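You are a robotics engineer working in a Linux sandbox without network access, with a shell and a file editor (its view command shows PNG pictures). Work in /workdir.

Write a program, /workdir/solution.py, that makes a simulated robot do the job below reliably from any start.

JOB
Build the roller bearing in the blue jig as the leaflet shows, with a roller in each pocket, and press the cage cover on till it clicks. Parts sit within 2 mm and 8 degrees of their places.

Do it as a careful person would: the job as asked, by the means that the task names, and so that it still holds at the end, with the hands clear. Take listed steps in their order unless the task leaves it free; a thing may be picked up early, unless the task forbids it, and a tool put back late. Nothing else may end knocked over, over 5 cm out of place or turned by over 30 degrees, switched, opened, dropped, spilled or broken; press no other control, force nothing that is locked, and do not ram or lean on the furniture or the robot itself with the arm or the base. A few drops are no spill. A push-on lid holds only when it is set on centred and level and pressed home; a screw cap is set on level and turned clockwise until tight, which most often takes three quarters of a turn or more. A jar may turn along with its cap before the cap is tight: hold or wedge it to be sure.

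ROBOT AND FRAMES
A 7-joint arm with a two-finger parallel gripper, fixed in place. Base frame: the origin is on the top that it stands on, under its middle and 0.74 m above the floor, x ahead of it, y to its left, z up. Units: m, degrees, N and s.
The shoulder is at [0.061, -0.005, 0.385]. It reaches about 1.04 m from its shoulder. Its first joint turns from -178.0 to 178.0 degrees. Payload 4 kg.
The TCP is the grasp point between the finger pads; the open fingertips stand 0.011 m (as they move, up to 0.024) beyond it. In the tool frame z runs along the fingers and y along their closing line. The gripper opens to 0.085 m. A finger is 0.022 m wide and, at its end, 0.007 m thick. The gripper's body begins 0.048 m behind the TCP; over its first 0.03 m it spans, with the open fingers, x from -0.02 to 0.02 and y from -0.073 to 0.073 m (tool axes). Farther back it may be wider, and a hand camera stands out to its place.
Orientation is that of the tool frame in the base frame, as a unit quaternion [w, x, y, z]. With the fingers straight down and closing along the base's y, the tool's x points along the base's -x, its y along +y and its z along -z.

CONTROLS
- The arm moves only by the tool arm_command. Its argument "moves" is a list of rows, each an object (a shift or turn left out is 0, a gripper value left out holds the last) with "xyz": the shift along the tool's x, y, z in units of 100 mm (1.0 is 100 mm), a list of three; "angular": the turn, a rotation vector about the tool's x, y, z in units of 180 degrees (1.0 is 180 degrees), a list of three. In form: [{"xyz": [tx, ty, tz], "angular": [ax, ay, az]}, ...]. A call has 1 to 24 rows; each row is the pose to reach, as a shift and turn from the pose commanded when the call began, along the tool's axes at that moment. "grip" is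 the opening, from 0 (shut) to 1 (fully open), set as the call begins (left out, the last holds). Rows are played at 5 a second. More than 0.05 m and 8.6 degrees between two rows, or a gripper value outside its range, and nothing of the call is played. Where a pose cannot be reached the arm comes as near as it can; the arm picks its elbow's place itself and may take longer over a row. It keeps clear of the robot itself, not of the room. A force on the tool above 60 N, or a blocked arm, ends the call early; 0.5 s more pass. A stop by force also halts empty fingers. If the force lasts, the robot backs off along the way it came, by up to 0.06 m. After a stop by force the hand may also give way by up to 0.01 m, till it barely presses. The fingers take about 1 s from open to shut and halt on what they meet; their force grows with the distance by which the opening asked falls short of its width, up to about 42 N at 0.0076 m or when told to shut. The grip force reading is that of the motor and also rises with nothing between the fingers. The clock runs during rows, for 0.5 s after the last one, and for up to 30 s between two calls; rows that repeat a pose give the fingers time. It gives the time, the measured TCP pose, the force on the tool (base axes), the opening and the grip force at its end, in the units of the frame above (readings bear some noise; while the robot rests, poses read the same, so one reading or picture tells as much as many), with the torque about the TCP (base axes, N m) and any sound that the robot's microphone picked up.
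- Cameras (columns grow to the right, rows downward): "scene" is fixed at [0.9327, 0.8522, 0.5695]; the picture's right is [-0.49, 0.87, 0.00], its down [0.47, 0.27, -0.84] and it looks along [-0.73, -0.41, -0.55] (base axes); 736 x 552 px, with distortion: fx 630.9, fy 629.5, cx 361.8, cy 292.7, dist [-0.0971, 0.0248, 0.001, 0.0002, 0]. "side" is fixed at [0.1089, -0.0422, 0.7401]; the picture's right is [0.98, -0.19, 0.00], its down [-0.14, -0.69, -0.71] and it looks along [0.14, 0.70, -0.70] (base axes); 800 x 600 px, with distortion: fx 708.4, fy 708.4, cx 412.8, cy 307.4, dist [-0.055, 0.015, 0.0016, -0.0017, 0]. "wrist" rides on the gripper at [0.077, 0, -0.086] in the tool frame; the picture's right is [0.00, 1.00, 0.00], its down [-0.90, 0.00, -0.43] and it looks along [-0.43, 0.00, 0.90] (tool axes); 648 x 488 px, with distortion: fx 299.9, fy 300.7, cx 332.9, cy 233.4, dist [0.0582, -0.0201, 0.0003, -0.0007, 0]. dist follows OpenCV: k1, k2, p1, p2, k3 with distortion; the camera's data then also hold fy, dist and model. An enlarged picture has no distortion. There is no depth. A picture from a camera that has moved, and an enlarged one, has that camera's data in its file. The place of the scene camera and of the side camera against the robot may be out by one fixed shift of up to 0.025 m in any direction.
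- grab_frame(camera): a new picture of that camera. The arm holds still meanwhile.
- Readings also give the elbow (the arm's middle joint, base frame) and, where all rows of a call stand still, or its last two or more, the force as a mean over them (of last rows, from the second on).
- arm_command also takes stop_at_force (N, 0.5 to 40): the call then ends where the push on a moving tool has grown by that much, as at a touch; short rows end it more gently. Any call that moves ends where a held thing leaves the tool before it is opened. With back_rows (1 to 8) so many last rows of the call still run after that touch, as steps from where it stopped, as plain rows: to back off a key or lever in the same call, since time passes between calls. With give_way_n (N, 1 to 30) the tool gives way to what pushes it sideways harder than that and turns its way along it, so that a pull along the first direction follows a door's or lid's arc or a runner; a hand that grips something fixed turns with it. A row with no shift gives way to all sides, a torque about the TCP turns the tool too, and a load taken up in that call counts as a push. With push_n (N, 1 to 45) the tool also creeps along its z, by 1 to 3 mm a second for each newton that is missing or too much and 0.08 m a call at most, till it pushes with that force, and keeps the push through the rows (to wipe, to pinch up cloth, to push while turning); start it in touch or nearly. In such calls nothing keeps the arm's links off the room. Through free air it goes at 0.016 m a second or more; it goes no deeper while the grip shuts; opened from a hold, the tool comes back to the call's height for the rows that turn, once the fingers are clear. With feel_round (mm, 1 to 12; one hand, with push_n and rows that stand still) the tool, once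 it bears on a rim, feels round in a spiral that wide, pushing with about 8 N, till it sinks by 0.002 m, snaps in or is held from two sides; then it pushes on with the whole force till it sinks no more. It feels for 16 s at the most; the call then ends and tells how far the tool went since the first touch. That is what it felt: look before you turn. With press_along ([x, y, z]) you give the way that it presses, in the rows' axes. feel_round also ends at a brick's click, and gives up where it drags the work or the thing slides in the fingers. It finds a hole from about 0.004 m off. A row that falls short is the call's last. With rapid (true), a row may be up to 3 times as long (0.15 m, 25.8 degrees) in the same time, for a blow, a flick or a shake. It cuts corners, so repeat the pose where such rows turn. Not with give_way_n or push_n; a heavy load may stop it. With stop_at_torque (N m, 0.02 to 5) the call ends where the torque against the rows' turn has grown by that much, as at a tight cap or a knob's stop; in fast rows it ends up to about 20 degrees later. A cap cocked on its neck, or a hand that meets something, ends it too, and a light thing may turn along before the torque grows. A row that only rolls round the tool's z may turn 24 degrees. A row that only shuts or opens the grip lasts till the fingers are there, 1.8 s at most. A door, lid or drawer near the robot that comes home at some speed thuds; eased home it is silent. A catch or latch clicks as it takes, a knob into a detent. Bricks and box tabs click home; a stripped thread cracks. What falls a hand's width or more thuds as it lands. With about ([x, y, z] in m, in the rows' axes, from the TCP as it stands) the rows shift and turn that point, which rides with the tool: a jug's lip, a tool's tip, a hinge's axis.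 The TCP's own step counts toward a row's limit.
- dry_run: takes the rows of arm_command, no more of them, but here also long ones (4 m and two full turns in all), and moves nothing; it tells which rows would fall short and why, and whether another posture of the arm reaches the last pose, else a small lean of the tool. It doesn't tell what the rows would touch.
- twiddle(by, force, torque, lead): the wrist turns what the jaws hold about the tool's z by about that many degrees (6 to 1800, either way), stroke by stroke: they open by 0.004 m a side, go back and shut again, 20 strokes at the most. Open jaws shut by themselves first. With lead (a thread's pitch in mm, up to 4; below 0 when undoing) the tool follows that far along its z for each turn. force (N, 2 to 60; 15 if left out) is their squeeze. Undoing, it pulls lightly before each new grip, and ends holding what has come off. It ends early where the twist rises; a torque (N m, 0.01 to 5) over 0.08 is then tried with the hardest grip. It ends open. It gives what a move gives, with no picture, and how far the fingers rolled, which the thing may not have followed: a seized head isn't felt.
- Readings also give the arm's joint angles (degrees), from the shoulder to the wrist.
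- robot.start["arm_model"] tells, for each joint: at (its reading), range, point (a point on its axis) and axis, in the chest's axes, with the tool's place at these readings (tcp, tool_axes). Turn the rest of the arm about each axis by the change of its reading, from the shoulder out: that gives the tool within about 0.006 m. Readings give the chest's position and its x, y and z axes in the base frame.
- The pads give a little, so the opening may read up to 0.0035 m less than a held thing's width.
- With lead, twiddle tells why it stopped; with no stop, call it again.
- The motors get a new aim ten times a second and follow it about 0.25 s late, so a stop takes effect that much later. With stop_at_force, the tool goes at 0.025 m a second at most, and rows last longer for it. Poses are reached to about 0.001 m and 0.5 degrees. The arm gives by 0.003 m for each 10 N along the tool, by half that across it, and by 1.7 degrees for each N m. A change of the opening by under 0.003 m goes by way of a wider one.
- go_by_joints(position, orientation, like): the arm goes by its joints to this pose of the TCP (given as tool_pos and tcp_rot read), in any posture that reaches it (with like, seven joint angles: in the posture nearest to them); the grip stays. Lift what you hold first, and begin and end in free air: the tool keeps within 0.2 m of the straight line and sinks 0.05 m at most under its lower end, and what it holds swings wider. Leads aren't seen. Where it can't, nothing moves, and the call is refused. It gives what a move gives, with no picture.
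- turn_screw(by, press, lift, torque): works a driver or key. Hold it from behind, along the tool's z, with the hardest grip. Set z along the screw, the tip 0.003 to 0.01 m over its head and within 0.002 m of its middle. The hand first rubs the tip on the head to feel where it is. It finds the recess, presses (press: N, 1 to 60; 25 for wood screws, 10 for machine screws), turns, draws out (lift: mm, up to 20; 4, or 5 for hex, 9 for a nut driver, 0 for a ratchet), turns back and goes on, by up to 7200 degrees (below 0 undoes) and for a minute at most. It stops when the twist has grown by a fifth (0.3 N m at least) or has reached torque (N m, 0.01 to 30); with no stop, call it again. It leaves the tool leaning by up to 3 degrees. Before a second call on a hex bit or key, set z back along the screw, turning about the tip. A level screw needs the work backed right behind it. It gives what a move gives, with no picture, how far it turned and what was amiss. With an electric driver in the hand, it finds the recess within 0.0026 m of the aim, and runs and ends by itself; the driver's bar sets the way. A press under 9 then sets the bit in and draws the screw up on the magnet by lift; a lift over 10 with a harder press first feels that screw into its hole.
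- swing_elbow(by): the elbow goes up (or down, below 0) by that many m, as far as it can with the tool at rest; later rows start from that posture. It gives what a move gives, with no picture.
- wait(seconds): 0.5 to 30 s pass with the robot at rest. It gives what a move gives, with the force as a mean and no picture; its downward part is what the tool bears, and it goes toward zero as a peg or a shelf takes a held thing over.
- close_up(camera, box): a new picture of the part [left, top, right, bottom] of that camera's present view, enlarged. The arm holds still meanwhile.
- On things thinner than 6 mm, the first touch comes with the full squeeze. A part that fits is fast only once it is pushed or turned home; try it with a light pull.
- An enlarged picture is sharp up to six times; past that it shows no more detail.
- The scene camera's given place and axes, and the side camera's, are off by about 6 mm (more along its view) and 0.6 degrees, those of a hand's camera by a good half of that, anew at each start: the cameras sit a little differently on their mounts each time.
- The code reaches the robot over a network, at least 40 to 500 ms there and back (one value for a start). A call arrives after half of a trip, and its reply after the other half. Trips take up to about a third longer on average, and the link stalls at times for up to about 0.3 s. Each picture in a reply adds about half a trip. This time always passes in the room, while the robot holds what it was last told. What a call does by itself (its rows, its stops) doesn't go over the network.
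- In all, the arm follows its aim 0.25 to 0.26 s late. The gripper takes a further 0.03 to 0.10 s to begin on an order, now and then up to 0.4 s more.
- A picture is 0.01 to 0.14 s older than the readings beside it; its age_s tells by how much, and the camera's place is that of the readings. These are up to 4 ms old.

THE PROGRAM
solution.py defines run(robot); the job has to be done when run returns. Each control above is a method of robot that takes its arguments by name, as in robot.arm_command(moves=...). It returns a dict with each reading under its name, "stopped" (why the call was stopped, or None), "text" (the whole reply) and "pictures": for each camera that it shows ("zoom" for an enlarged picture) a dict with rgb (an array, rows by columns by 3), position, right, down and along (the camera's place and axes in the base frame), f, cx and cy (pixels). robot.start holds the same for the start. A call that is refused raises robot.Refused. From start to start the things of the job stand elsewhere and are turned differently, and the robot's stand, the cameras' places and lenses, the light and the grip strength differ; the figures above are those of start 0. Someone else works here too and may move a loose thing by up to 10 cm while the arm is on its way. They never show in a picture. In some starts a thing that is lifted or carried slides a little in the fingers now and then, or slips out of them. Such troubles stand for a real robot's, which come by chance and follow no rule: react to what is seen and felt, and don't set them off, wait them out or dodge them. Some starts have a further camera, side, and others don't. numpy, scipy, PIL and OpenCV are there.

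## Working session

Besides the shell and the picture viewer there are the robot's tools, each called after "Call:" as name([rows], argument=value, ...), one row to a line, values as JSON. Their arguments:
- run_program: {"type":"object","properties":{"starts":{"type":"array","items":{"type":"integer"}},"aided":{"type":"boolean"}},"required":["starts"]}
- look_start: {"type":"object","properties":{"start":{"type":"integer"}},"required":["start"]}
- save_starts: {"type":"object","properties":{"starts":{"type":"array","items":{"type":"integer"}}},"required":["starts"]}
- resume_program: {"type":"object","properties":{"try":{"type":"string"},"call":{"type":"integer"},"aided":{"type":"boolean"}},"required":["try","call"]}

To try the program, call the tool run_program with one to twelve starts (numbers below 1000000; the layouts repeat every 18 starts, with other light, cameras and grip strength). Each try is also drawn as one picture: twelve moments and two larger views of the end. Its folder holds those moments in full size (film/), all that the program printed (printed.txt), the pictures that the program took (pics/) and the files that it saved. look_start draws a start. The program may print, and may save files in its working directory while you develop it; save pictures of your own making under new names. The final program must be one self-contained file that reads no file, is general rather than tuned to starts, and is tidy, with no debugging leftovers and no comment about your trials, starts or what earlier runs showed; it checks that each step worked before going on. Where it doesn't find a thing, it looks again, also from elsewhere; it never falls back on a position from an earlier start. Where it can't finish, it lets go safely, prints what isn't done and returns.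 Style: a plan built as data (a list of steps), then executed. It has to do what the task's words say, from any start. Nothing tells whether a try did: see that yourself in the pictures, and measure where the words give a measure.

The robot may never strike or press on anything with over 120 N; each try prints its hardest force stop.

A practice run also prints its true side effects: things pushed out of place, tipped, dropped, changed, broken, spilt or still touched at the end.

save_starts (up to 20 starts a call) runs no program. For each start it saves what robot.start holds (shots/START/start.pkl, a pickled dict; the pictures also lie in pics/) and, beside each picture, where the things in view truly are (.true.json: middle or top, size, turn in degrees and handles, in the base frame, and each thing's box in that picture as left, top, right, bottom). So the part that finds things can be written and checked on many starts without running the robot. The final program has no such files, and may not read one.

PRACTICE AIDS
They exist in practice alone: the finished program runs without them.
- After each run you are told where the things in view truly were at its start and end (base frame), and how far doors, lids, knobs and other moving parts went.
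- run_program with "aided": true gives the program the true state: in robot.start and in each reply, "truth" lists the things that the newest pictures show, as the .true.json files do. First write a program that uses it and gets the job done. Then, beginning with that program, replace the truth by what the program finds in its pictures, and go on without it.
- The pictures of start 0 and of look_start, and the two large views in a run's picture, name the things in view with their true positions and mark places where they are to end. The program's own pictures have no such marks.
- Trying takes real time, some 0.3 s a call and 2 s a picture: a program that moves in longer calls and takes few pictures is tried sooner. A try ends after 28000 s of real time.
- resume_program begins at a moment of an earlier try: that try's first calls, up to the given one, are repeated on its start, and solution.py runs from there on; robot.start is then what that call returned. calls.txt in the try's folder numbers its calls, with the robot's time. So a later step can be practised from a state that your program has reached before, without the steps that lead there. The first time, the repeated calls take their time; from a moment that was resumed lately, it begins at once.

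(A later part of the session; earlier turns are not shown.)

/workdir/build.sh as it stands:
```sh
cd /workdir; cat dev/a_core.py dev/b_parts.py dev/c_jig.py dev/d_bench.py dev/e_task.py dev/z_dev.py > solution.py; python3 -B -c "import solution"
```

```bash
cd /workdir && sh build.sh && wc -l dev/*.py solution.py && cat dev/a_core.py
```

```text
   402 dev/a_core.py
   341 dev/b_parts.py
    85 dev/c_jig.py
     7 dev/calls.py
   241 dev/d_bench.py
    31 dev/e1.py
    36 dev/e2.py
    40 dev/e3.py
   438 dev/e_task.py
     2 dev/ed.py
    19 dev/ld.py
    47 dev/lib0.py
     8 dev/mont.py
    32 dev/off.py
     8 dev/stat.py
    58 dev/z_dev.py
  1565 solution.py
  3360 total
"""Builds the roller bearing in the blue jig: outer ring, cage, eight rollers, inner ring, cover.

The hand camera is calibrated on the jig. Each part is then found, measured from close by, gripped,
measured again in the fingers, lowered into its place under a force guard and checked there.
Lengths are in metres and angles in radians.
"""
from contextlib import suppress
from dataclasses import dataclass, replace
from itertools import combinations, product
from typing import Callable

import cv2
import numpy as np
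from scipy import ndimage
from scipy.optimize import least_squares
from scipy.spatial import cKDTree
from scipy.spatial.transform import Rotation

MM = 0.001
DEG = np.pi / 180
X, Y, Z = np.eye(3)


class Trouble(Exception):
    """An attempt did not work out."""


# ---------------------------------------------------------------- geometry

def norm(v):
    return np.linalg.norm(v, axis=-1)


def unit(v):
    return v / np.maximum(norm(v), 1e-12)[..., None]


def wrap(angle, period=2 * np.pi):
    return (angle + period / 2) % period - period / 2


def heading(angle):
    """The level unit vector (or vectors) at this angle."""
    return np.stack([np.cos(angle), np.sin(angle), np.zeros(np.shape(angle))], -1)


def bearing_of(v):
    return np.arctan2(v[..., 1], v[..., 0])


def at_height(point, z):
    return np.array([point[0], point[1], z])


def apart(a, b):
    """Distance as seen from above."""
    return norm((a - b)[..., :2])


def turn(vector):
    return Rotation.from_rotvec(vector).as_matrix()


def swing(a, b):
    """The smallest rotation vector that takes the unit vector a to b."""
    axis = np.cross(a, b)
    return unit(axis) * np.arctan2(norm(axis), a @ b)


def tool_axes(yaw, tilt=0.0):
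    """Fingers down and the camera towards yaw; tilt swings the fingertips that way."""
    return turn(yaw * Z) @ turn(-tilt * Y) @ np.diag([1.0, -1.0, -1.0])


def lean_and_yaw(axes):
    lean = swing(-Z, axes[:, 2])
    return lean, bearing_of(turn(-lean) @ axes[:, 0])


# ---------------------------------------------------------------- the arm

FULL_OPENING = 85 * MM
FINGER_HALF_WIDTH = 11 * MM
GAP = 9 * MM    # how much wider than a part the fingers open
HEADROOM = 0.18    # height of the TCP at which the hand may swing freely


def fingertip(opening):
    """How far the fingertips stand beyond the TCP: they ride on a parallelogram linkage."""
    return np.sqrt((57.5 * MM) ** 2 - (opening / 2 - 5.5 * MM) ** 2) - 33.1 * MM


def hand_boxes(opening):
    """The hand as boxes (lowest corner, highest corner) in the tool frame; the fingers come first."""
    pad, tip = opening / 2 / MM, fingertip(opening) / MM
    finger = [((-11, pad, tip - 16), (11, pad + 7.5, tip)),
              ((-11, pad, tip - 38), (11, pad + 15, tip - 16)),
              ((-20, max(pad - 12, 0), -78), (20, min(pad + 45, 73), tip - 38))]
    boxes = []
    for (x0, y0, z0), (x1, y1, z1) in finger:
        boxes += [((x0, y0, z0), (x1, y1, z1)), ((x0, -y1, z0), (x1, -y0, z1))]
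    boxes += [((-22, -45, -78), (22, 45, -48)),
              ((-42, -45, -150), (42, 45, -78)),
              ((-60, -22, -135), (-30, 22, -82)),
              ((65, -16, -122), (103, 16, -80)),
              ((40, -48, -185), (88, 48, -135)),
              ((-48, -48, -350), (48, 48, -150))]
    return np.array(boxes) * MM


def lowest_point(boxes, position, axes):
    """The height of the boxes' lowest corner at this tool pose."""
    return position[2] + (boxes * axes[2]).min(1).sum(1).min()


class Arm:
    """Moves the tool to poses in the base frame and keeps the latest readings."""

    def __init__(self, robot):
        self.robot = robot
        model = robot.start["arm_model"]
        chest = np.array(robot.start["chest position"])
        shoulder, elbow, wrist = (np.array(model["point"][i]) for i in (1, 3, 5))
        self.shoulder = chest + shoulder @ np.array(robot.start["chest axes"])
        self.hand_length = norm(wrist - model["tcp"])
        upper, lower = self.links = norm(elbow - shoulder), norm(wrist - elbow)
        bends = np.array([model["range"][3][1] - 5, model["range"][3][0] + 16]) * DEG
        self.span = np.sqrt(upper ** 2 + lower ** 2 + 2 * upper * lower * np.cos(bends))
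        self.sounds = []
        self.read(robot.start)
        self.aim, self.aim_axes = self.position, self.axes

    def read(self, reply):
        w, x, y, z = reply["tcp_rot"]
        self.position = np.array(reply["tool_pos"])
        self.axes = Rotation.from_quat([x, y, z, w]).as_matrix()
        self.opening = reply["grip_width"]
        self.reply = reply
        if "heard" in reply:
            self.sounds.append(str(reply["heard"]))
        return reply

    def azimuth(self, point):
        return bearing_of(point - self.shoulder)

    def overreach(self, point, axes):
        """How much too far from the shoulder (below zero: too near) the wrist would be."""
        distance = norm(point - self.hand_length * axes[:, 2] - self.shoulder)
        return distance - np.clip(distance, *self.span)

    def roll(self, point, axes):
        """About what the last joint reads at this pose."""
        return wrap(lean_and_yaw(axes)[1] - self.azimuth(point))

    def posture(self, point, axes):
        """About what the joints read at this pose with the elbow straight up."""
        upper, lower = self.links
        wrist = point - self.hand_length * axes[:, 2] - self.shoulder
        bend = np.arccos(np.clip((wrist @ wrist - upper ** 2 - lower ** 2) / (2 * upper * lower), -1, 1))
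        stoop = np.arccos(unit(wrist)[2]) - np.arctan2(lower * np.sin(bend), upper + lower * np.cos(bend))
        forearm = turn(bearing_of(wrist) * Z) @ turn((stoop + bend) * Y)
        twist = wrap(bearing_of(axes[:, 2] @ forearm), np.pi)
        forearm = forearm @ turn(twist * Z)
        pitch = np.arctan2(*(axes[:, 2] @ forearm)[::2])
        roll = bearing_of(axes[:, 0] @ forearm @ turn(pitch * Y))
        return np.array([bearing_of(wrist), stoop, 0, bend, -twist, pitch, wrap(np.pi - roll)])

    def reaches(self, point, axes):
        if self.overreach(point, axes) != 0 or abs(self.roll(point, axes)) > 140 * DEG:
            return False
        return np.all(np.abs(self.posture(point, axes)[5:]) < np.array([105, 150]) * DEG)

    def leaned(self, point, axes, ahead=0.0):
        """The pose with `point` so far ahead of the TCP, leaned no more than the reach demands."""
        outward = np.cross(heading(self.azimuth(point)), Z)
        for _ in range(70):
            excess = self.overreach(point - ahead * axes[:, 2], axes)
            if excess == 0:
                break
            axes = turn(np.sign(excess) * DEG * outward) @ axes
        return point - ahead * axes[:, 2], axes

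    def upright(self, point, axes):
        return self.leaned(point, tool_axes(lean_and_yaw(axes)[1]))

    def leans_aside(self, point, axes):
        return abs(axes[:, 2] @ heading(self.azimuth(point) + 90 * DEG)) > np.sin(13 * DEG)

    def is_crooked(self):
        """Whether the elbow has drifted to a side, or the upper arm or forearm is much twisted."""
        joints = np.abs(self.reply["joint angles"]) * DEG
        return np.sin(joints[1]) * np.sin(joints[2]) > 0.35 or max(joints[2], joints[4]) > 75 * DEG

    def rows(self, poses):
        back = self.aim_axes.T
        return [{"xyz": (back @ (point - self.aim) * 10).tolist(),
                 "angular": (Rotation.from_matrix(back @ axes).as_rotvec() / np.pi).tolist()}
                for point, axes in poses]

    def admits(self, point, axes):
        """Asks the robot whether any posture of the arm reaches this pose."""
        verdict = self.robot.dry_run(moves=self.rows([(point, axes)]))["text"]
        return "every row is in reach" in verdict or "another posture of the arm reaches" in verdict

    def path(self, goals, step):
        """Poses along straight lines through the goals, never rolling through the wrist's stop."""
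        point, axes = self.aim, self.aim_axes
        joint = self.reply["joint angles"][6] * DEG
        roll = joint + wrap(self.roll(point, axes) - joint)
        poses = []
        for goal, goal_axes in goals:
            (lean, yaw), (goal_lean, _) = lean_and_yaw(axes), lean_and_yaw(goal_axes)
            goal_roll = self.roll(goal, goal_axes)
            spin = goal_roll - roll + wrap(self.azimuth(goal) - self.azimuth(point))
            count = int(max(norm(goal - point) / step, abs(spin) / (8 * DEG))) + 1
            for count in range(count, 150, 2):
                leg = [self.leaned(point + t * (goal - point),
                                   turn(lean + t * (goal_lean - lean)) @ tool_axes(yaw + t * spin))
                       for t in np.arange(1, count) / count] + [(goal, goal_axes)]
                turns = Rotation.from_matrix([axes] + [a for _, a in leg])
                if (turns[1:] * turns[:-1].inv()).magnitude().max() < 8.4 * DEG:
                    break
            else:
                raise Trouble("the pose is out of reach")
            poses += leg
            point, axes, roll = goal, goal_axes, goal_roll
        return poses

    def play(self, poses, **options):
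        """Plays the poses; tells whether all were played."""
        for first in range(0, len(poses), 24):
            chunk = poses[first:first + 24]
            reply = self.read(self.robot.arm_command(moves=self.rows(chunk), **options))
            self.aim, self.aim_axes = chunk[-1]
            if reply["stopped"] or "push_n" in options:
                self.aim, self.aim_axes = self.position, self.axes
                return not reply["stopped"]
        return True

    def settle(self, gain):
        """Lets the arm come to rest. The commanded pose is not reported, so the readings correct its estimate."""
        for _ in range(6):
            before = self.position
            self.read(self.robot.wait(seconds=0.5))
            if norm(self.position - before) < MM:
                break
        slant = Rotation.from_matrix(self.axes @ self.aim_axes.T).as_rotvec()
        gain = max(gain, 1 - MM / max(norm(self.position - self.aim), MM))
        self.aim = self.aim + gain * (self.position - self.aim)
        self.aim_axes = turn(gain * slant) @ self.aim_axes

    def move(self, *goals, step=45 * MM, opening=None, exact=True):
        """Goes through free air."""
        options = {} if opening is None else {"grip": min(opening / FULL_OPENING, 1.0)}
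        way = norm(goals[-1][0] - self.aim)
        if not self.play(self.path(goals, step), **options):
            raise Trouble(self.reply["stopped"].split(";")[0])
        self.settle(np.clip(0.2 + 4 * way, 0.3, 0.85))
        if norm(self.position - goals[-1][0]) > 8 * MM:
            debug("SHORT", self.position, goals[-1][0])
            self.aim, self.aim_axes = self.position, self.axes
            if exact:
                raise Trouble("the arm fell short of its pose")

    def swivel(self, point, axes, posture):
        """Goes to a pose close by, in the posture that is nearest to the given one, if the robot finds a way."""
        x, y, z, w = Rotation.from_matrix(axes).as_quat().tolist()
        with suppress(self.robot.Refused):
            debug("swivel?", (posture / DEG).round(), self.reply["joint angles"])
            self.read(self.robot.go_by_joints(position=point.tolist(), orientation=[w, x, y, z],
                                              like=(posture / DEG).tolist()))
            debug("swivel!", self.reply["joint angles"], self.reply["stopped"])
            self.aim, self.aim_axes = (self.position, self.axes) if self.reply["stopped"] else (point, axes)

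    def travel(self, point, axes, height, **options):
        """Goes to the pose, crossing the bench with the TCP no lower than `height`."""
        # Rows that lean the hand to a side swing the elbow out, so such turns are made by the joints.
        if self.leans_aside(self.aim, self.aim_axes) or self.is_crooked():
            self.move(self.leaned(at_height(self.aim, max(self.aim[2], HEADROOM)), self.aim_axes), exact=False)
            upright = self.upright(self.aim, self.aim_axes)
            self.swivel(*upright, self.posture(*upright))
        if self.leans_aside(point, axes):
            above = at_height(point, max(point[2], HEADROOM))
            self.travel(*self.upright(above, axes), height, **options)
            self.swivel(*self.leaned(above, axes), self.posture(point, axes))
        goals = [(point, axes)]
        if point[2] < height - 5 * MM:
            goals.insert(0, self.leaned(at_height(point, height), axes))
        if self.aim[2] < height - 5 * MM:
            goals.insert(0, self.leaned(at_height(self.aim, height), self.aim_axes))
        self.move(*goals, **options)

    def feel(self, point, step=1.5 * MM, force=4.0):
        """Goes slowly to the point and stops at a touch; tells whether the way was free."""
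        count = int(norm(point - self.aim) / step) + 1
        line = np.linspace(self.aim, point, count + 1)[1:]
        return self.play([(p, self.aim_axes) for p in line], stop_at_force=force)

    def creep(self, point, **options):
        """The same, but goes on to make up for what the arm is off."""
        free = self.feel(point, **options)
        for _ in range(3):
            if free and norm(self.position - point) > 0.5 * MM:
                self.aim = self.position
                free = self.feel(point, **options)
        return free

    def push_down(self, force, **options):
        """Bears down with this force where the hand is."""
        self.play([(self.aim, self.aim_axes)] * 8, push_n=force, **options)

    def back_off(self, way):
        """Draws the hand back along its fingers."""
        self.move(self.leaned(self.aim - way * self.aim_axes[:, 2], self.aim_axes), step=10 * MM, exact=False)

    def grip(self, opening):
        self.read(self.robot.arm_command(moves=[{"xyz": [0, 0, 0]}], grip=min(opening / FULL_OPENING, 1.0)))


# ---------------------------------------------------------------- cameras

class View:
    """A picture without distortion, the pose of its camera, and which pixels show the room."""

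    def __init__(self, picture, position=None, axes=None):
        self.position = np.array(picture["position"]) if position is None else position
        self.axes = camera_axes(picture) if axes is None else axes
        self.focal = np.array([picture["f"], picture.get("fy", picture["f"])])
        self.centre = np.array([picture["cx"], picture["cy"]])
        self.rgb = np.asarray(picture["rgb"], np.float32)
        self.valid = np.ones(self.rgb.shape[:2], np.float32)
        if picture.get("dist") is not None:
            matrix = np.vstack([np.column_stack([np.diag(self.focal), self.centre]), Z])
            self.rgb, self.valid = (cv2.undistort(image, matrix, np.array(picture["dist"], float))
                                    for image in (self.rgb, self.valid))

    def project(self, points):
        local = (points - self.position) @ self.axes
        return local[..., :2] / np.maximum(local[..., 2:], MM) * self.focal + self.centre

    def rays(self, pixels):
        flat = (pixels - self.centre) / self.focal
        return unit(flat @ self.axes[:, :2].T + self.axes[:, 2])

    def on_plane(self, pixels, z):
        rays = self.rays(pixels)
        return self.position + rays * (z - self.position[2]) / np.minimum(rays[..., 2:], -0.01)

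    def pixel_size(self, point):
        return max((point - self.position) @ self.axes[:, 2], 30 * MM) / self.focal[0]

    def hide(self, corners):
        """Marks what lies behind the hull of these points as not seen."""
        pixels = np.clip(self.project(corners), -2e4, 2e4).astype(np.int32)
        cv2.fillConvexPoly(self.valid, cv2.convexHull(pixels), 0)

    def sample(self, points):
        """The colours at a two-dimensional array of points, and which of the points are seen."""
        pixels = np.clip(self.project(points), -9, 9999).astype(np.float32)
        colours = cv2.remap(self.rgb, pixels, None, cv2.INTER_LINEAR, borderMode=cv2.BORDER_REPLICATE)
        return colours, cv2.remap(self.valid, pixels, None, cv2.INTER_LINEAR) > 0.99


def camera_axes(picture):
    return Rotation.from_matrix(np.column_stack([picture[k] for k in ("right", "down", "along")])).as_matrix()


def level_grid(centre, half, step):
    """A level square of points round the centre; columns run along x and rows along y."""
    line = np.arange(-round(half / step), round(half / step) + 1) * step
    return centre + line[None, :, None] * X + line[:, None, None] * Y


class HandCamera:
    """The wrist camera, placed by the tool's readings and its own mount."""

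    def __init__(self, arm):
        self.arm = arm
        self.lens = arm.robot.start["pictures"]["wrist"]
        self.offset = (self.lens["position"] - arm.position) @ arm.axes
        self.mount = arm.axes.T @ camera_axes(self.lens)

    def placed(self, picture):
        arm = self.arm
        view = View(picture, arm.position + arm.axes @ self.offset, arm.axes @ self.mount)
        for low, high in hand_boxes(arm.opening)[:7]:
            corners = np.array(list(product(*zip(low - 0.7 * MM, high + 0.7 * MM))))
            view.hide(arm.position + corners @ arm.axes.T)
        return view

    def whole(self):
        return self.placed(self.arm.robot.grab_frame(camera="wrist")["pictures"]["wrist"])

    def close_up(self, point, radius):
        """An enlarged picture of what lies within the radius of the point."""
        view = self.placed(self.lens)
        size = np.array(view.valid.shape[::-1])
        half = size * np.clip(radius / view.pixel_size(point) / size[1], 1 / 12, 0.49)
        middle = np.clip(view.project(point), half, size - half)
        box = [int(v) for v in (*(middle - half), *(middle + half))]
        return self.placed(self.arm.robot.close_up(camera="wrist", box=box)["pictures"]["zoom"])
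```

```bash
cd /workdir && cat dev/b_parts.py
```

```text
# ---------------------------------------------------------------- the parts and how they look

@dataclass(frozen=True)
class Kind:
    name: str
    radius: float
    height: float
    face: tuple = ()         # inner and outer radius of a round part's flat top
    seat: float = 0.0        # height of its foot in the finished bearing
    bite: float = 0.0        # how far down from its top the fingers hold it
    sink: float = 0.0        # how far it may sink into its seat after the fingers let go
    tint: tuple = (1, 0, 0)  # mix of log red, green and blue in which its top stands out
    back: tuple = ()         # the radii of its flat underside, if it has a wrong way up
    sides: tuple = ()        # length and width of a rectangular thing


OUTER_RING = Kind("outer ring", 39.8 * MM, 28 * MM, face=(34.1 * MM, 38.85 * MM), back=(30.4 * MM, 38.85 * MM),
                  seat=20 * MM, bite=16 * MM, sink=0.5 * MM, tint=(0, 0.3, 0.7))
CAGE = Kind("cage", 29.1 * MM, 24 * MM, face=(22.45 * MM, 29.1 * MM), back=(20.1 * MM, 28.6 * MM),
            seat=20 * MM, bite=7 * MM, sink=13 * MM, tint=(0.3, 1.2, -1.2))
ROLLER = Kind("roller", 7 * MM, 20 * MM, face=(0, 6.08 * MM),
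              seat=24 * MM, bite=8 * MM, sink=15 * MM, tint=(0.2, 0.3, 0.5))
INNER_RING = Kind("inner ring", 18.6 * MM, 33 * MM, face=(13.4 * MM, 16.85 * MM),
                  seat=20 * MM, bite=9 * MM, sink=8 * MM, tint=(0, 0.3, 0.7))
COVER = Kind("cage cover", 29.1 * MM, 6 * MM, face=(20.15 * MM, 28.65 * MM),
             seat=44 * MM, bite=8.5 * MM, sink=12 * MM, tint=(3.5, -3, 0))
JIG = Kind("jig", 90 * MM, 8 * MM, sides=(146 * MM, 106 * MM))
BOARD = Kind("drilled board", 102 * MM, 16 * MM, sides=(179 * MM, 95 * MM))
BLOCK = Kind("ribbed block", 50 * MM, 6 * MM, sides=(80 * MM, 60 * MM))
RIB = Kind("rib of the block", 31 * MM, 14 * MM, sides=(8 * MM, 60 * MM))
NEST = Kind("nest of the jig", 50 * MM, 25 * MM)
BOLT = Kind("bolt of the jig", 6.5 * MM, 13 * MM)
POCKETS = 8
POCKET_ANGLE = 2 * np.pi / POCKETS
PITCH_RADIUS = 25.85 * MM
POCKET_RADIUS = 7.3 * MM
POCKET_HALF_MOUTH = 13.7 * DEG
CHAMFER = 0.9 * MM
# How far a pose may be off along (mm) and about (degrees) three axes.
RESTING = (2, 2, 0.2, 0, 0, 5)
GRIPPED = (0.4, 0.4, 1.5, 2, 2, 2)
FREE = (3, 3, 3, 6, 6, 6)
RECOGNISED = 0.45    # the least match of a part that is really there


@dataclass(eq=False)
class Part:
    """A part's middle and axes; its own z runs along its axis."""
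    kind: Kind
    centre: np.ndarray
    axes: np.ndarray
    match: float = 0.0

    @property
    def axis(self):
        return self.axes[:, 2]

    @property
    def lying(self):
        return abs(self.axis[2]) < 0.7

    @property
    def inverted(self):
        return bool(self.kind.back) and self.axis[2] <= -0.7

    @property
    def foot(self):
        return self.centre - self.axis * self.kind.height / 2

    @property
    def half_height(self):
        return abs(self.axis[2]) * self.kind.height / 2 + norm(self.axis[:2]) * self.kind.radius

    def place(self, points):
        """Takes points measured from its foot, along its axes, to the base frame."""
        return self.foot + points @ self.axes.T

    def beside(self, points):
        """How far the points are from its outline, seen from above; below zero inside."""
        if self.kind.sides:
            return (np.abs((points - self.centre) @ self.axes[:, :2]) - np.array(self.kind.sides) / 2).max(-1)
        return apart(points, self.centre) - (self.kind.height * 0.6 if self.lying else self.kind.radius)

    def carried(self, position, axes):
        """Takes it from the frame of this pose to the base frame."""
        return replace(self, centre=position + axes @ self.centre, axes=axes @ self.axes)

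    def relative_to(self, position, axes):
        return self.carried(-position @ axes, axes.T)


def standing(kind, foot, yaw=0.0):
    return Part(kind, foot + kind.height / 2 * Z, turn(yaw * Z))


def tipped(kind, ground, yaw, tilt, spin=0.0):
    """A part whose middle is over the ground point, with its top tipped towards yaw."""
    part = Part(kind, ground, turn(yaw * Z) @ turn(tilt * Y) @ turn(spin * Z))
    return replace(part, centre=ground + part.half_height * Z)


def spokes(count):
    return heading(np.arange(count) * 2 * np.pi / count)


def on_prong(points):
    """Which points, in the cage's frame, lie well between its pockets."""
    return apart(points[:, None], PITCH_RADIUS * spokes(POCKETS)).min(1) > POCKET_RADIUS + 0.5 * MM


def face_edges(kind, back=False):
    """Points, outward normals and tangents along the edges of the flat top or underside, in the part's frame."""
    if kind.sides:
        normals = np.repeat(spokes(4), 40, axis=0)
        tangents = np.cross(Z, normals)
        along = np.tile(np.linspace(-0.95, 0.95, 40), 4)[:, None]
        return (normals + along * tangents + Z) * [*kind.sides, kind.height] / 2, normals, tangents
    inner, outer = kind.back if back and kind.back else kind.face
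    out = spokes(48 if kind is ROLLER else 192 if kind is CAGE else 96)
    points, normals = out * outer, out
    if inner:
        points, normals = np.vstack([points, out * inner]), np.vstack([out, -out])
    if kind is CAGE and not back:
        solid = on_prong(points)
        walls = (PITCH_RADIUS * spokes(POCKETS)[:, None] + POCKET_RADIUS * spokes(48)).reshape(-1, 3)
        within = (norm(walls) > inner + 0.5 * MM) & (norm(walls) < outer - 0.5 * MM)
        points = np.vstack([points[solid], walls[within]])
        normals = np.vstack([normals[solid], -np.tile(spokes(48), (POCKETS, 1))[within]])
    return points + kind.height / (-2 if back else 2) * Z, normals, np.cross(Z, normals)


def mantle_edges(kind, eye):
    """The same round the piece of the part's mantle that is seen from the eye."""
    half = kind.height / 2 - CHAMFER * (kind is not CAGE)
    spread = np.arccos(min(kind.radius / norm(eye[:2]), 1))
    line = np.linspace(-half + 4 * MM * (kind is CAGE), half, 20)[:, None] * Z
    edges = []
    for end in (-1, 1):
        arc = heading(bearing_of(eye) + spread * np.linspace(-0.9, 0.9, 60 if kind is CAGE else 20))
        sides = normals = [heading(bearing_of(eye) + end * spread)]
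        if kind is CAGE:
            arc = arc[on_prong(kind.radius * arc) | (end < 0)]
            sides = spokes(POCKETS) @ turn(end * POCKET_HALF_MOUTH * Z)
            sides = sides[sides @ eye > 1.5 * kind.radius]
            normals = np.cross(Z, sides)
        outward = unit(np.cross(unit(eye), np.cross(Z, arc))) * end
        edges.append((kind.radius * arc + end * half * Z, outward, np.cross(Z, arc)))
        edges += [(kind.radius * side + line, np.tile(normal, (20, 1)), np.tile(Z, (20, 1)))
                  for side, normal in zip(sides, normals)]
    return tuple(np.vstack(column) for column in zip(*edges))


def edges_of(part, view):
    """The edges by which the part is measured in this view, in the base frame."""
    eye = (view.position - part.centre) @ part.axes
    sets = [mantle_edges(part.kind, eye)] if part.lying else []
    if not part.lying or abs(unit(eye)[2]) > 0.35:
        sets.append(face_edges(part.kind, eye[2] < 0))
    points, normals, tangents = (np.vstack(column) @ part.axes.T for column in zip(*sets))
    return points + part.centre, normals, tangents


def stamp(offsets, weights, step):
    """A correlation kernel with the weights spread round these level offsets."""
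    half = int(np.abs(offsets[:, :2]).max() / step) + 2
    kernel = np.zeros((2 * half + 1, 2 * half + 1), np.float32)
    cell, share = np.divmod(offsets[:, :2] / step + half, 1)
    for corner in product((0, 1), repeat=2):
        column, row = (cell + corner).astype(int).T
        np.add.at(kernel, (row, column), weights * np.prod(1 - np.abs(share - corner), 1) / len(offsets))
    return kernel


def correlate(images, offsets, weights, step):
    return sum(cv2.filter2D(image.astype(np.float32), -1, stamp(offsets, weight, step), borderType=cv2.BORDER_CONSTANT)
               for image, weight in zip(images, weights))


def gradients(image):
    return cv2.Scharr(image, -1, 1, 0, scale=1 / 32), cv2.Scharr(image, -1, 0, 1, scale=1 / 32)


def tinted(colours, kind):
    return np.log(colours + 12) @ np.array(kind.tint, np.float32)


def edge_field(colours, kind):
    """The way in which the kind's tint falls off, of nearly unit length at any clear edge."""
    slope = np.array(gradients(tinted(colours, kind)))
    return -slope / (np.hypot(*slope) + 0.04)


def face_map(view, kind, grid, step):
    """How much the top of such a part shows at each point of the grid, and how much of it is in view."""
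    colours, seen = view.sample(grid)
    offsets, normals, _ = face_edges(kind)
    return correlate(edge_field(colours, kind), offsets, normals.T, step), correlate([seen], offsets, [1], step)


def ring_map(view, kind, grid, step):
    """The same for a ring of the part's tint and size."""
    colours, seen = view.sample(grid)
    offsets = np.vstack([share * kind.radius * spokes(64) for share in (0.79, 0.93, 0.3, 1.37)])
    score = correlate([tinted(colours, kind)], offsets, [np.repeat([2, 2, -2, -2], 64)], step)
    return np.minimum(score, 1), correlate([seen], offsets, [1], step)


def patch_map(view, kind, grid, step):
    """The same for any small patch that stands out from all round it, as a lying part does."""
    colours, seen = view.sample(grid)
    size = np.hypot(kind.radius, kind.height / 2)
    shade = tinted(colours, kind) if kind is CAGE else np.log(colours.min(2) + 12)
    shade = cv2.GaussianBlur(shade, (0, 0), 0.2 * size / step)
    width = int(1.5 * size / step) | 1
    score = cv2.morphologyEx(shade, cv2.MORPH_TOPHAT, cv2.getStructuringElement(cv2.MORPH_ELLIPSE, (width, width)))
    offsets = 1.4 * size * spokes(48)
    around = cv2.dilate(score, (stamp(offsets, 1, step) > 0).astype(np.uint8))
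    return np.tanh(1.5 * (score - 0.5 * around)), correlate([seen], offsets, [1], step)


def peaks(views, scorer, kind, centre, half, step=1.5 * MM):
    """The places on a level square where the views together score best, as (score, point)."""
    grid = level_grid(centre, half, step).astype(np.float32)
    total, weights = np.zeros((2, *grid.shape[:2]))
    for view in views:
        coarse = view.sample(grid[::8, ::8])[1] & (unit(view.position - grid[::8, ::8])[..., 2] > 0.6)
        if coarse.any():
            window = tuple(slice(max(8 * i.min() - 8, 0), 8 * i.max() + 9) for i in np.nonzero(coarse))
            score, seen = scorer(view, kind, grid[window], step)
            weight = (seen > 0.97) * unit(view.position - grid[window])[..., 2] ** 3
            total[window] += weight * score
            weights[window] += weight
    score = total / (weights + 0.4)
    best = (score == ndimage.maximum_filter(score, int(2 * kind.radius / step))) & (score > 0.1)
    return sorted(zip(score[best], grid[best].astype(float)), key=lambda peak: -peak[0])


def slide(views, guesses, reach, step=0.3 * MM):
    """Slides guesses that share one middle over a level square and returns the best match."""
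    kind, centre = guesses[0].kind, guesses[0].centre
    level = centre[2] + abs(guesses[0].axis[2]) * kind.height / 2
    margin = 2 * MM + norm(guesses[0].axis[:2]) * kind.height
    grid = level_grid(at_height(centre, level), reach + kind.radius + margin, step)
    scores = np.zeros((len(guesses), *grid.shape[:2]))
    for view in views:
        colours, seen = view.sample(grid)
        gx, gy = gradients(np.log(cv2.GaussianBlur(colours, (0, 0), 0.8) + 12))
        xx, yy, xy = (gx * gx).sum(2), (gy * gy).sum(2), (gx * gy).sum(2)
        scale = seen / (xx + yy + 0.08 * np.sqrt(xx + yy) + 1e-5)
        for score, guess in zip(scores, guesses):
            points, _, tangents = edges_of(guess, view)
            flat = view.on_plane(view.project(points), level)
            angle = 2 * bearing_of(view.on_plane(view.project(points + 0.1 * MM * tangents), level) - flat)
            score -= correlate([(xx - yy) * scale, 2 * xy * scale], flat - centre,
                               [np.cos(angle), np.sin(angle)], step) / len(views)
    scores[:, apart(grid, centre) > reach] = -1
    index, row, column = np.unravel_index(scores.argmax(), scores.shape)
    return replace(guesses[index], centre=at_height(grid[row, column], centre[2]), match=scores.max())


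def nearest_edges(view, points, normals, window):
    """Along each normal: the way to the clearest edge within the window, its strength, and if it is in view."""
    step = min(0.5 * view.pixel_size(points.mean(0)), window / 4)
    ways = np.arange(-int(window / step) - 4, int(window / step) + 5) * step
    colours, seen = view.sample(points[:, None] + ways[:, None] * normals[:, None])
    slope = norm(ndimage.gaussian_filter1d(colours, 1.5, axis=1, order=1))
    slope *= view.pixel_size(points.mean(0)) / step / (colours.mean((1, 2))[:, None] + 25)
    crest = (slope >= np.roll(slope, 1, 1)) & (slope > np.roll(slope, -1, 1)) & (np.abs(ways) <= window)
    best = np.clip((slope * crest * (1 - 0.5 * (ways / window) ** 2)).argmax(1), 1, len(ways) - 2)
    each = np.arange(len(points))
    before, peak, after = (slope[each, best + i] for i in (-1, 0, 1))
    between = np.clip((after - before) / np.maximum(4 * peak - 2 * before - 2 * after, 1e-9), -1, 1)
    return ways[best] + step * between, peak * crest[each, best], seen[each, best] & seen[:, len(ways) // 2]


def refine(views, part, slack, frame=np.eye(3), windows=(1.2, 0.8, 0.5, 0.4)):
    """Fits the part's pose to the edges in the views.

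    `slack` is how far it may be off along (mm) and about (degrees) the frame's axes. The match is
    the share of its visible edges that are found where the pose has them.
    """
    slack = np.array(slack) * np.repeat([MM, DEG], 3)
    spent = np.zeros(6)
    for window in windows:
        slopes, misses, trust = [], [], []
        for view in views:
            points, normals, tangents = edges_of(part, view)
            way, strength, seen = nearest_edges(view, points, normals, window * MM)
            across = unit(np.cross(points - view.position, tangents))
            slopes.append(np.hstack([across @ frame, np.cross(points - part.centre, across) @ frame])[seen] * slack)
            misses.append((way * np.sum(across * normals, 1))[seen])
            trust.append(np.clip((strength[seen] - 0.015) / 0.04, 0, 1))
        slopes, misses, trust = np.vstack(slopes), np.concatenate(misses), np.concatenate(trust)
        if len(misses) < 12:
            return replace(part, match=0.0)
        change = np.zeros(6)
        for spread in np.geomspace(window / 2, 0.07, 8) * MM:
            weight = trust / (1 + ((misses - slopes @ change) / spread) ** 2) / (0.2 * MM) ** 2
            change = np.linalg.solve(slopes.T * weight @ slopes + np.eye(6), slopes.T * weight @ misses - spent)
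        spent += change
        shift, spin = (change * slack).reshape(2, 3) @ frame.T
        match = np.mean(trust * (np.abs(misses - slopes @ change) < 0.15 * MM))
        part = Part(part.kind, part.centre + shift, turn(spin) @ part.axes, match)
    return part


def measure(views, part, slack=RESTING, windows=(1.5, 0.8, 0.5, 0.4)):
    """Refines the pose in all views together; the match allows for each view being a little off."""
    part = refine(views, part, FREE if part.lying and part.kind is CAGE else slack, windows=windows)
    return replace(part, match=np.mean([refine([view], part, [0.3] * 6, windows=(0.6, 0.4)).match for view in views]))


def postures(kind, ground, tilt):
    """Guesses at a part that is tipped by so many degrees, in every direction."""
    yaws = range(0, 360, 6 if tilt == 90 else 30 if tilt < 15 else 15) if tilt % 180 else [0]
    spins = range(0, 45, 9 if tilt else 3) if kind is CAGE and tilt <= 90 else [0]
    return [tipped(kind, ground, yaw * DEG, tilt * DEG, spin * DEG) for yaw, spin in product(yaws, spins)]


def recognise(views, kind, grounds, reach):
    """The best match for such a part near one of the ground points: upright, overturned or leaning."""
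    def best(parts, count=1):
        return sorted(parts, key=lambda part: -part.match)[:count]

    def search(tilts, step):
        for part in best([slide(views, postures(kind, *case), reach, step) for case in product(grounds, tilts)], 5):
            # Streaks of light along a lying part look like its sides, so it is also tried beside them.
            for aside in np.arange(-3, 4) * 1.5 * MM if part.lying else [0.0]:
                yield replace(part, centre=part.centre + aside * np.cross(Z, part.axis))

    found = []
    for tilts in ([0, 180] if kind.back else [0], [] if kind is COVER else [90]):
        found = best(found + [measure(views, part) for part in search(tilts, 0.3 * MM)])
        debug("level", tilts, found[0])
        if found[0].match > 0.75:
            return found[0]
    tilts = [6, 12, 18, 25, 32, 40] + ([174, 168, 162, 155] if kind.back else [] if kind is COVER else [55, 70, 82])
    leaning = best(measure(views, part, FREE, (2.5, 1.5, 0.8, 0.5, 0.4)) for part in search(tilts, 0.7 * MM))[0]
    debug("leaning", leaning)
    return leaning if leaning.match > found[0].match + 0.2 else found[0]
```

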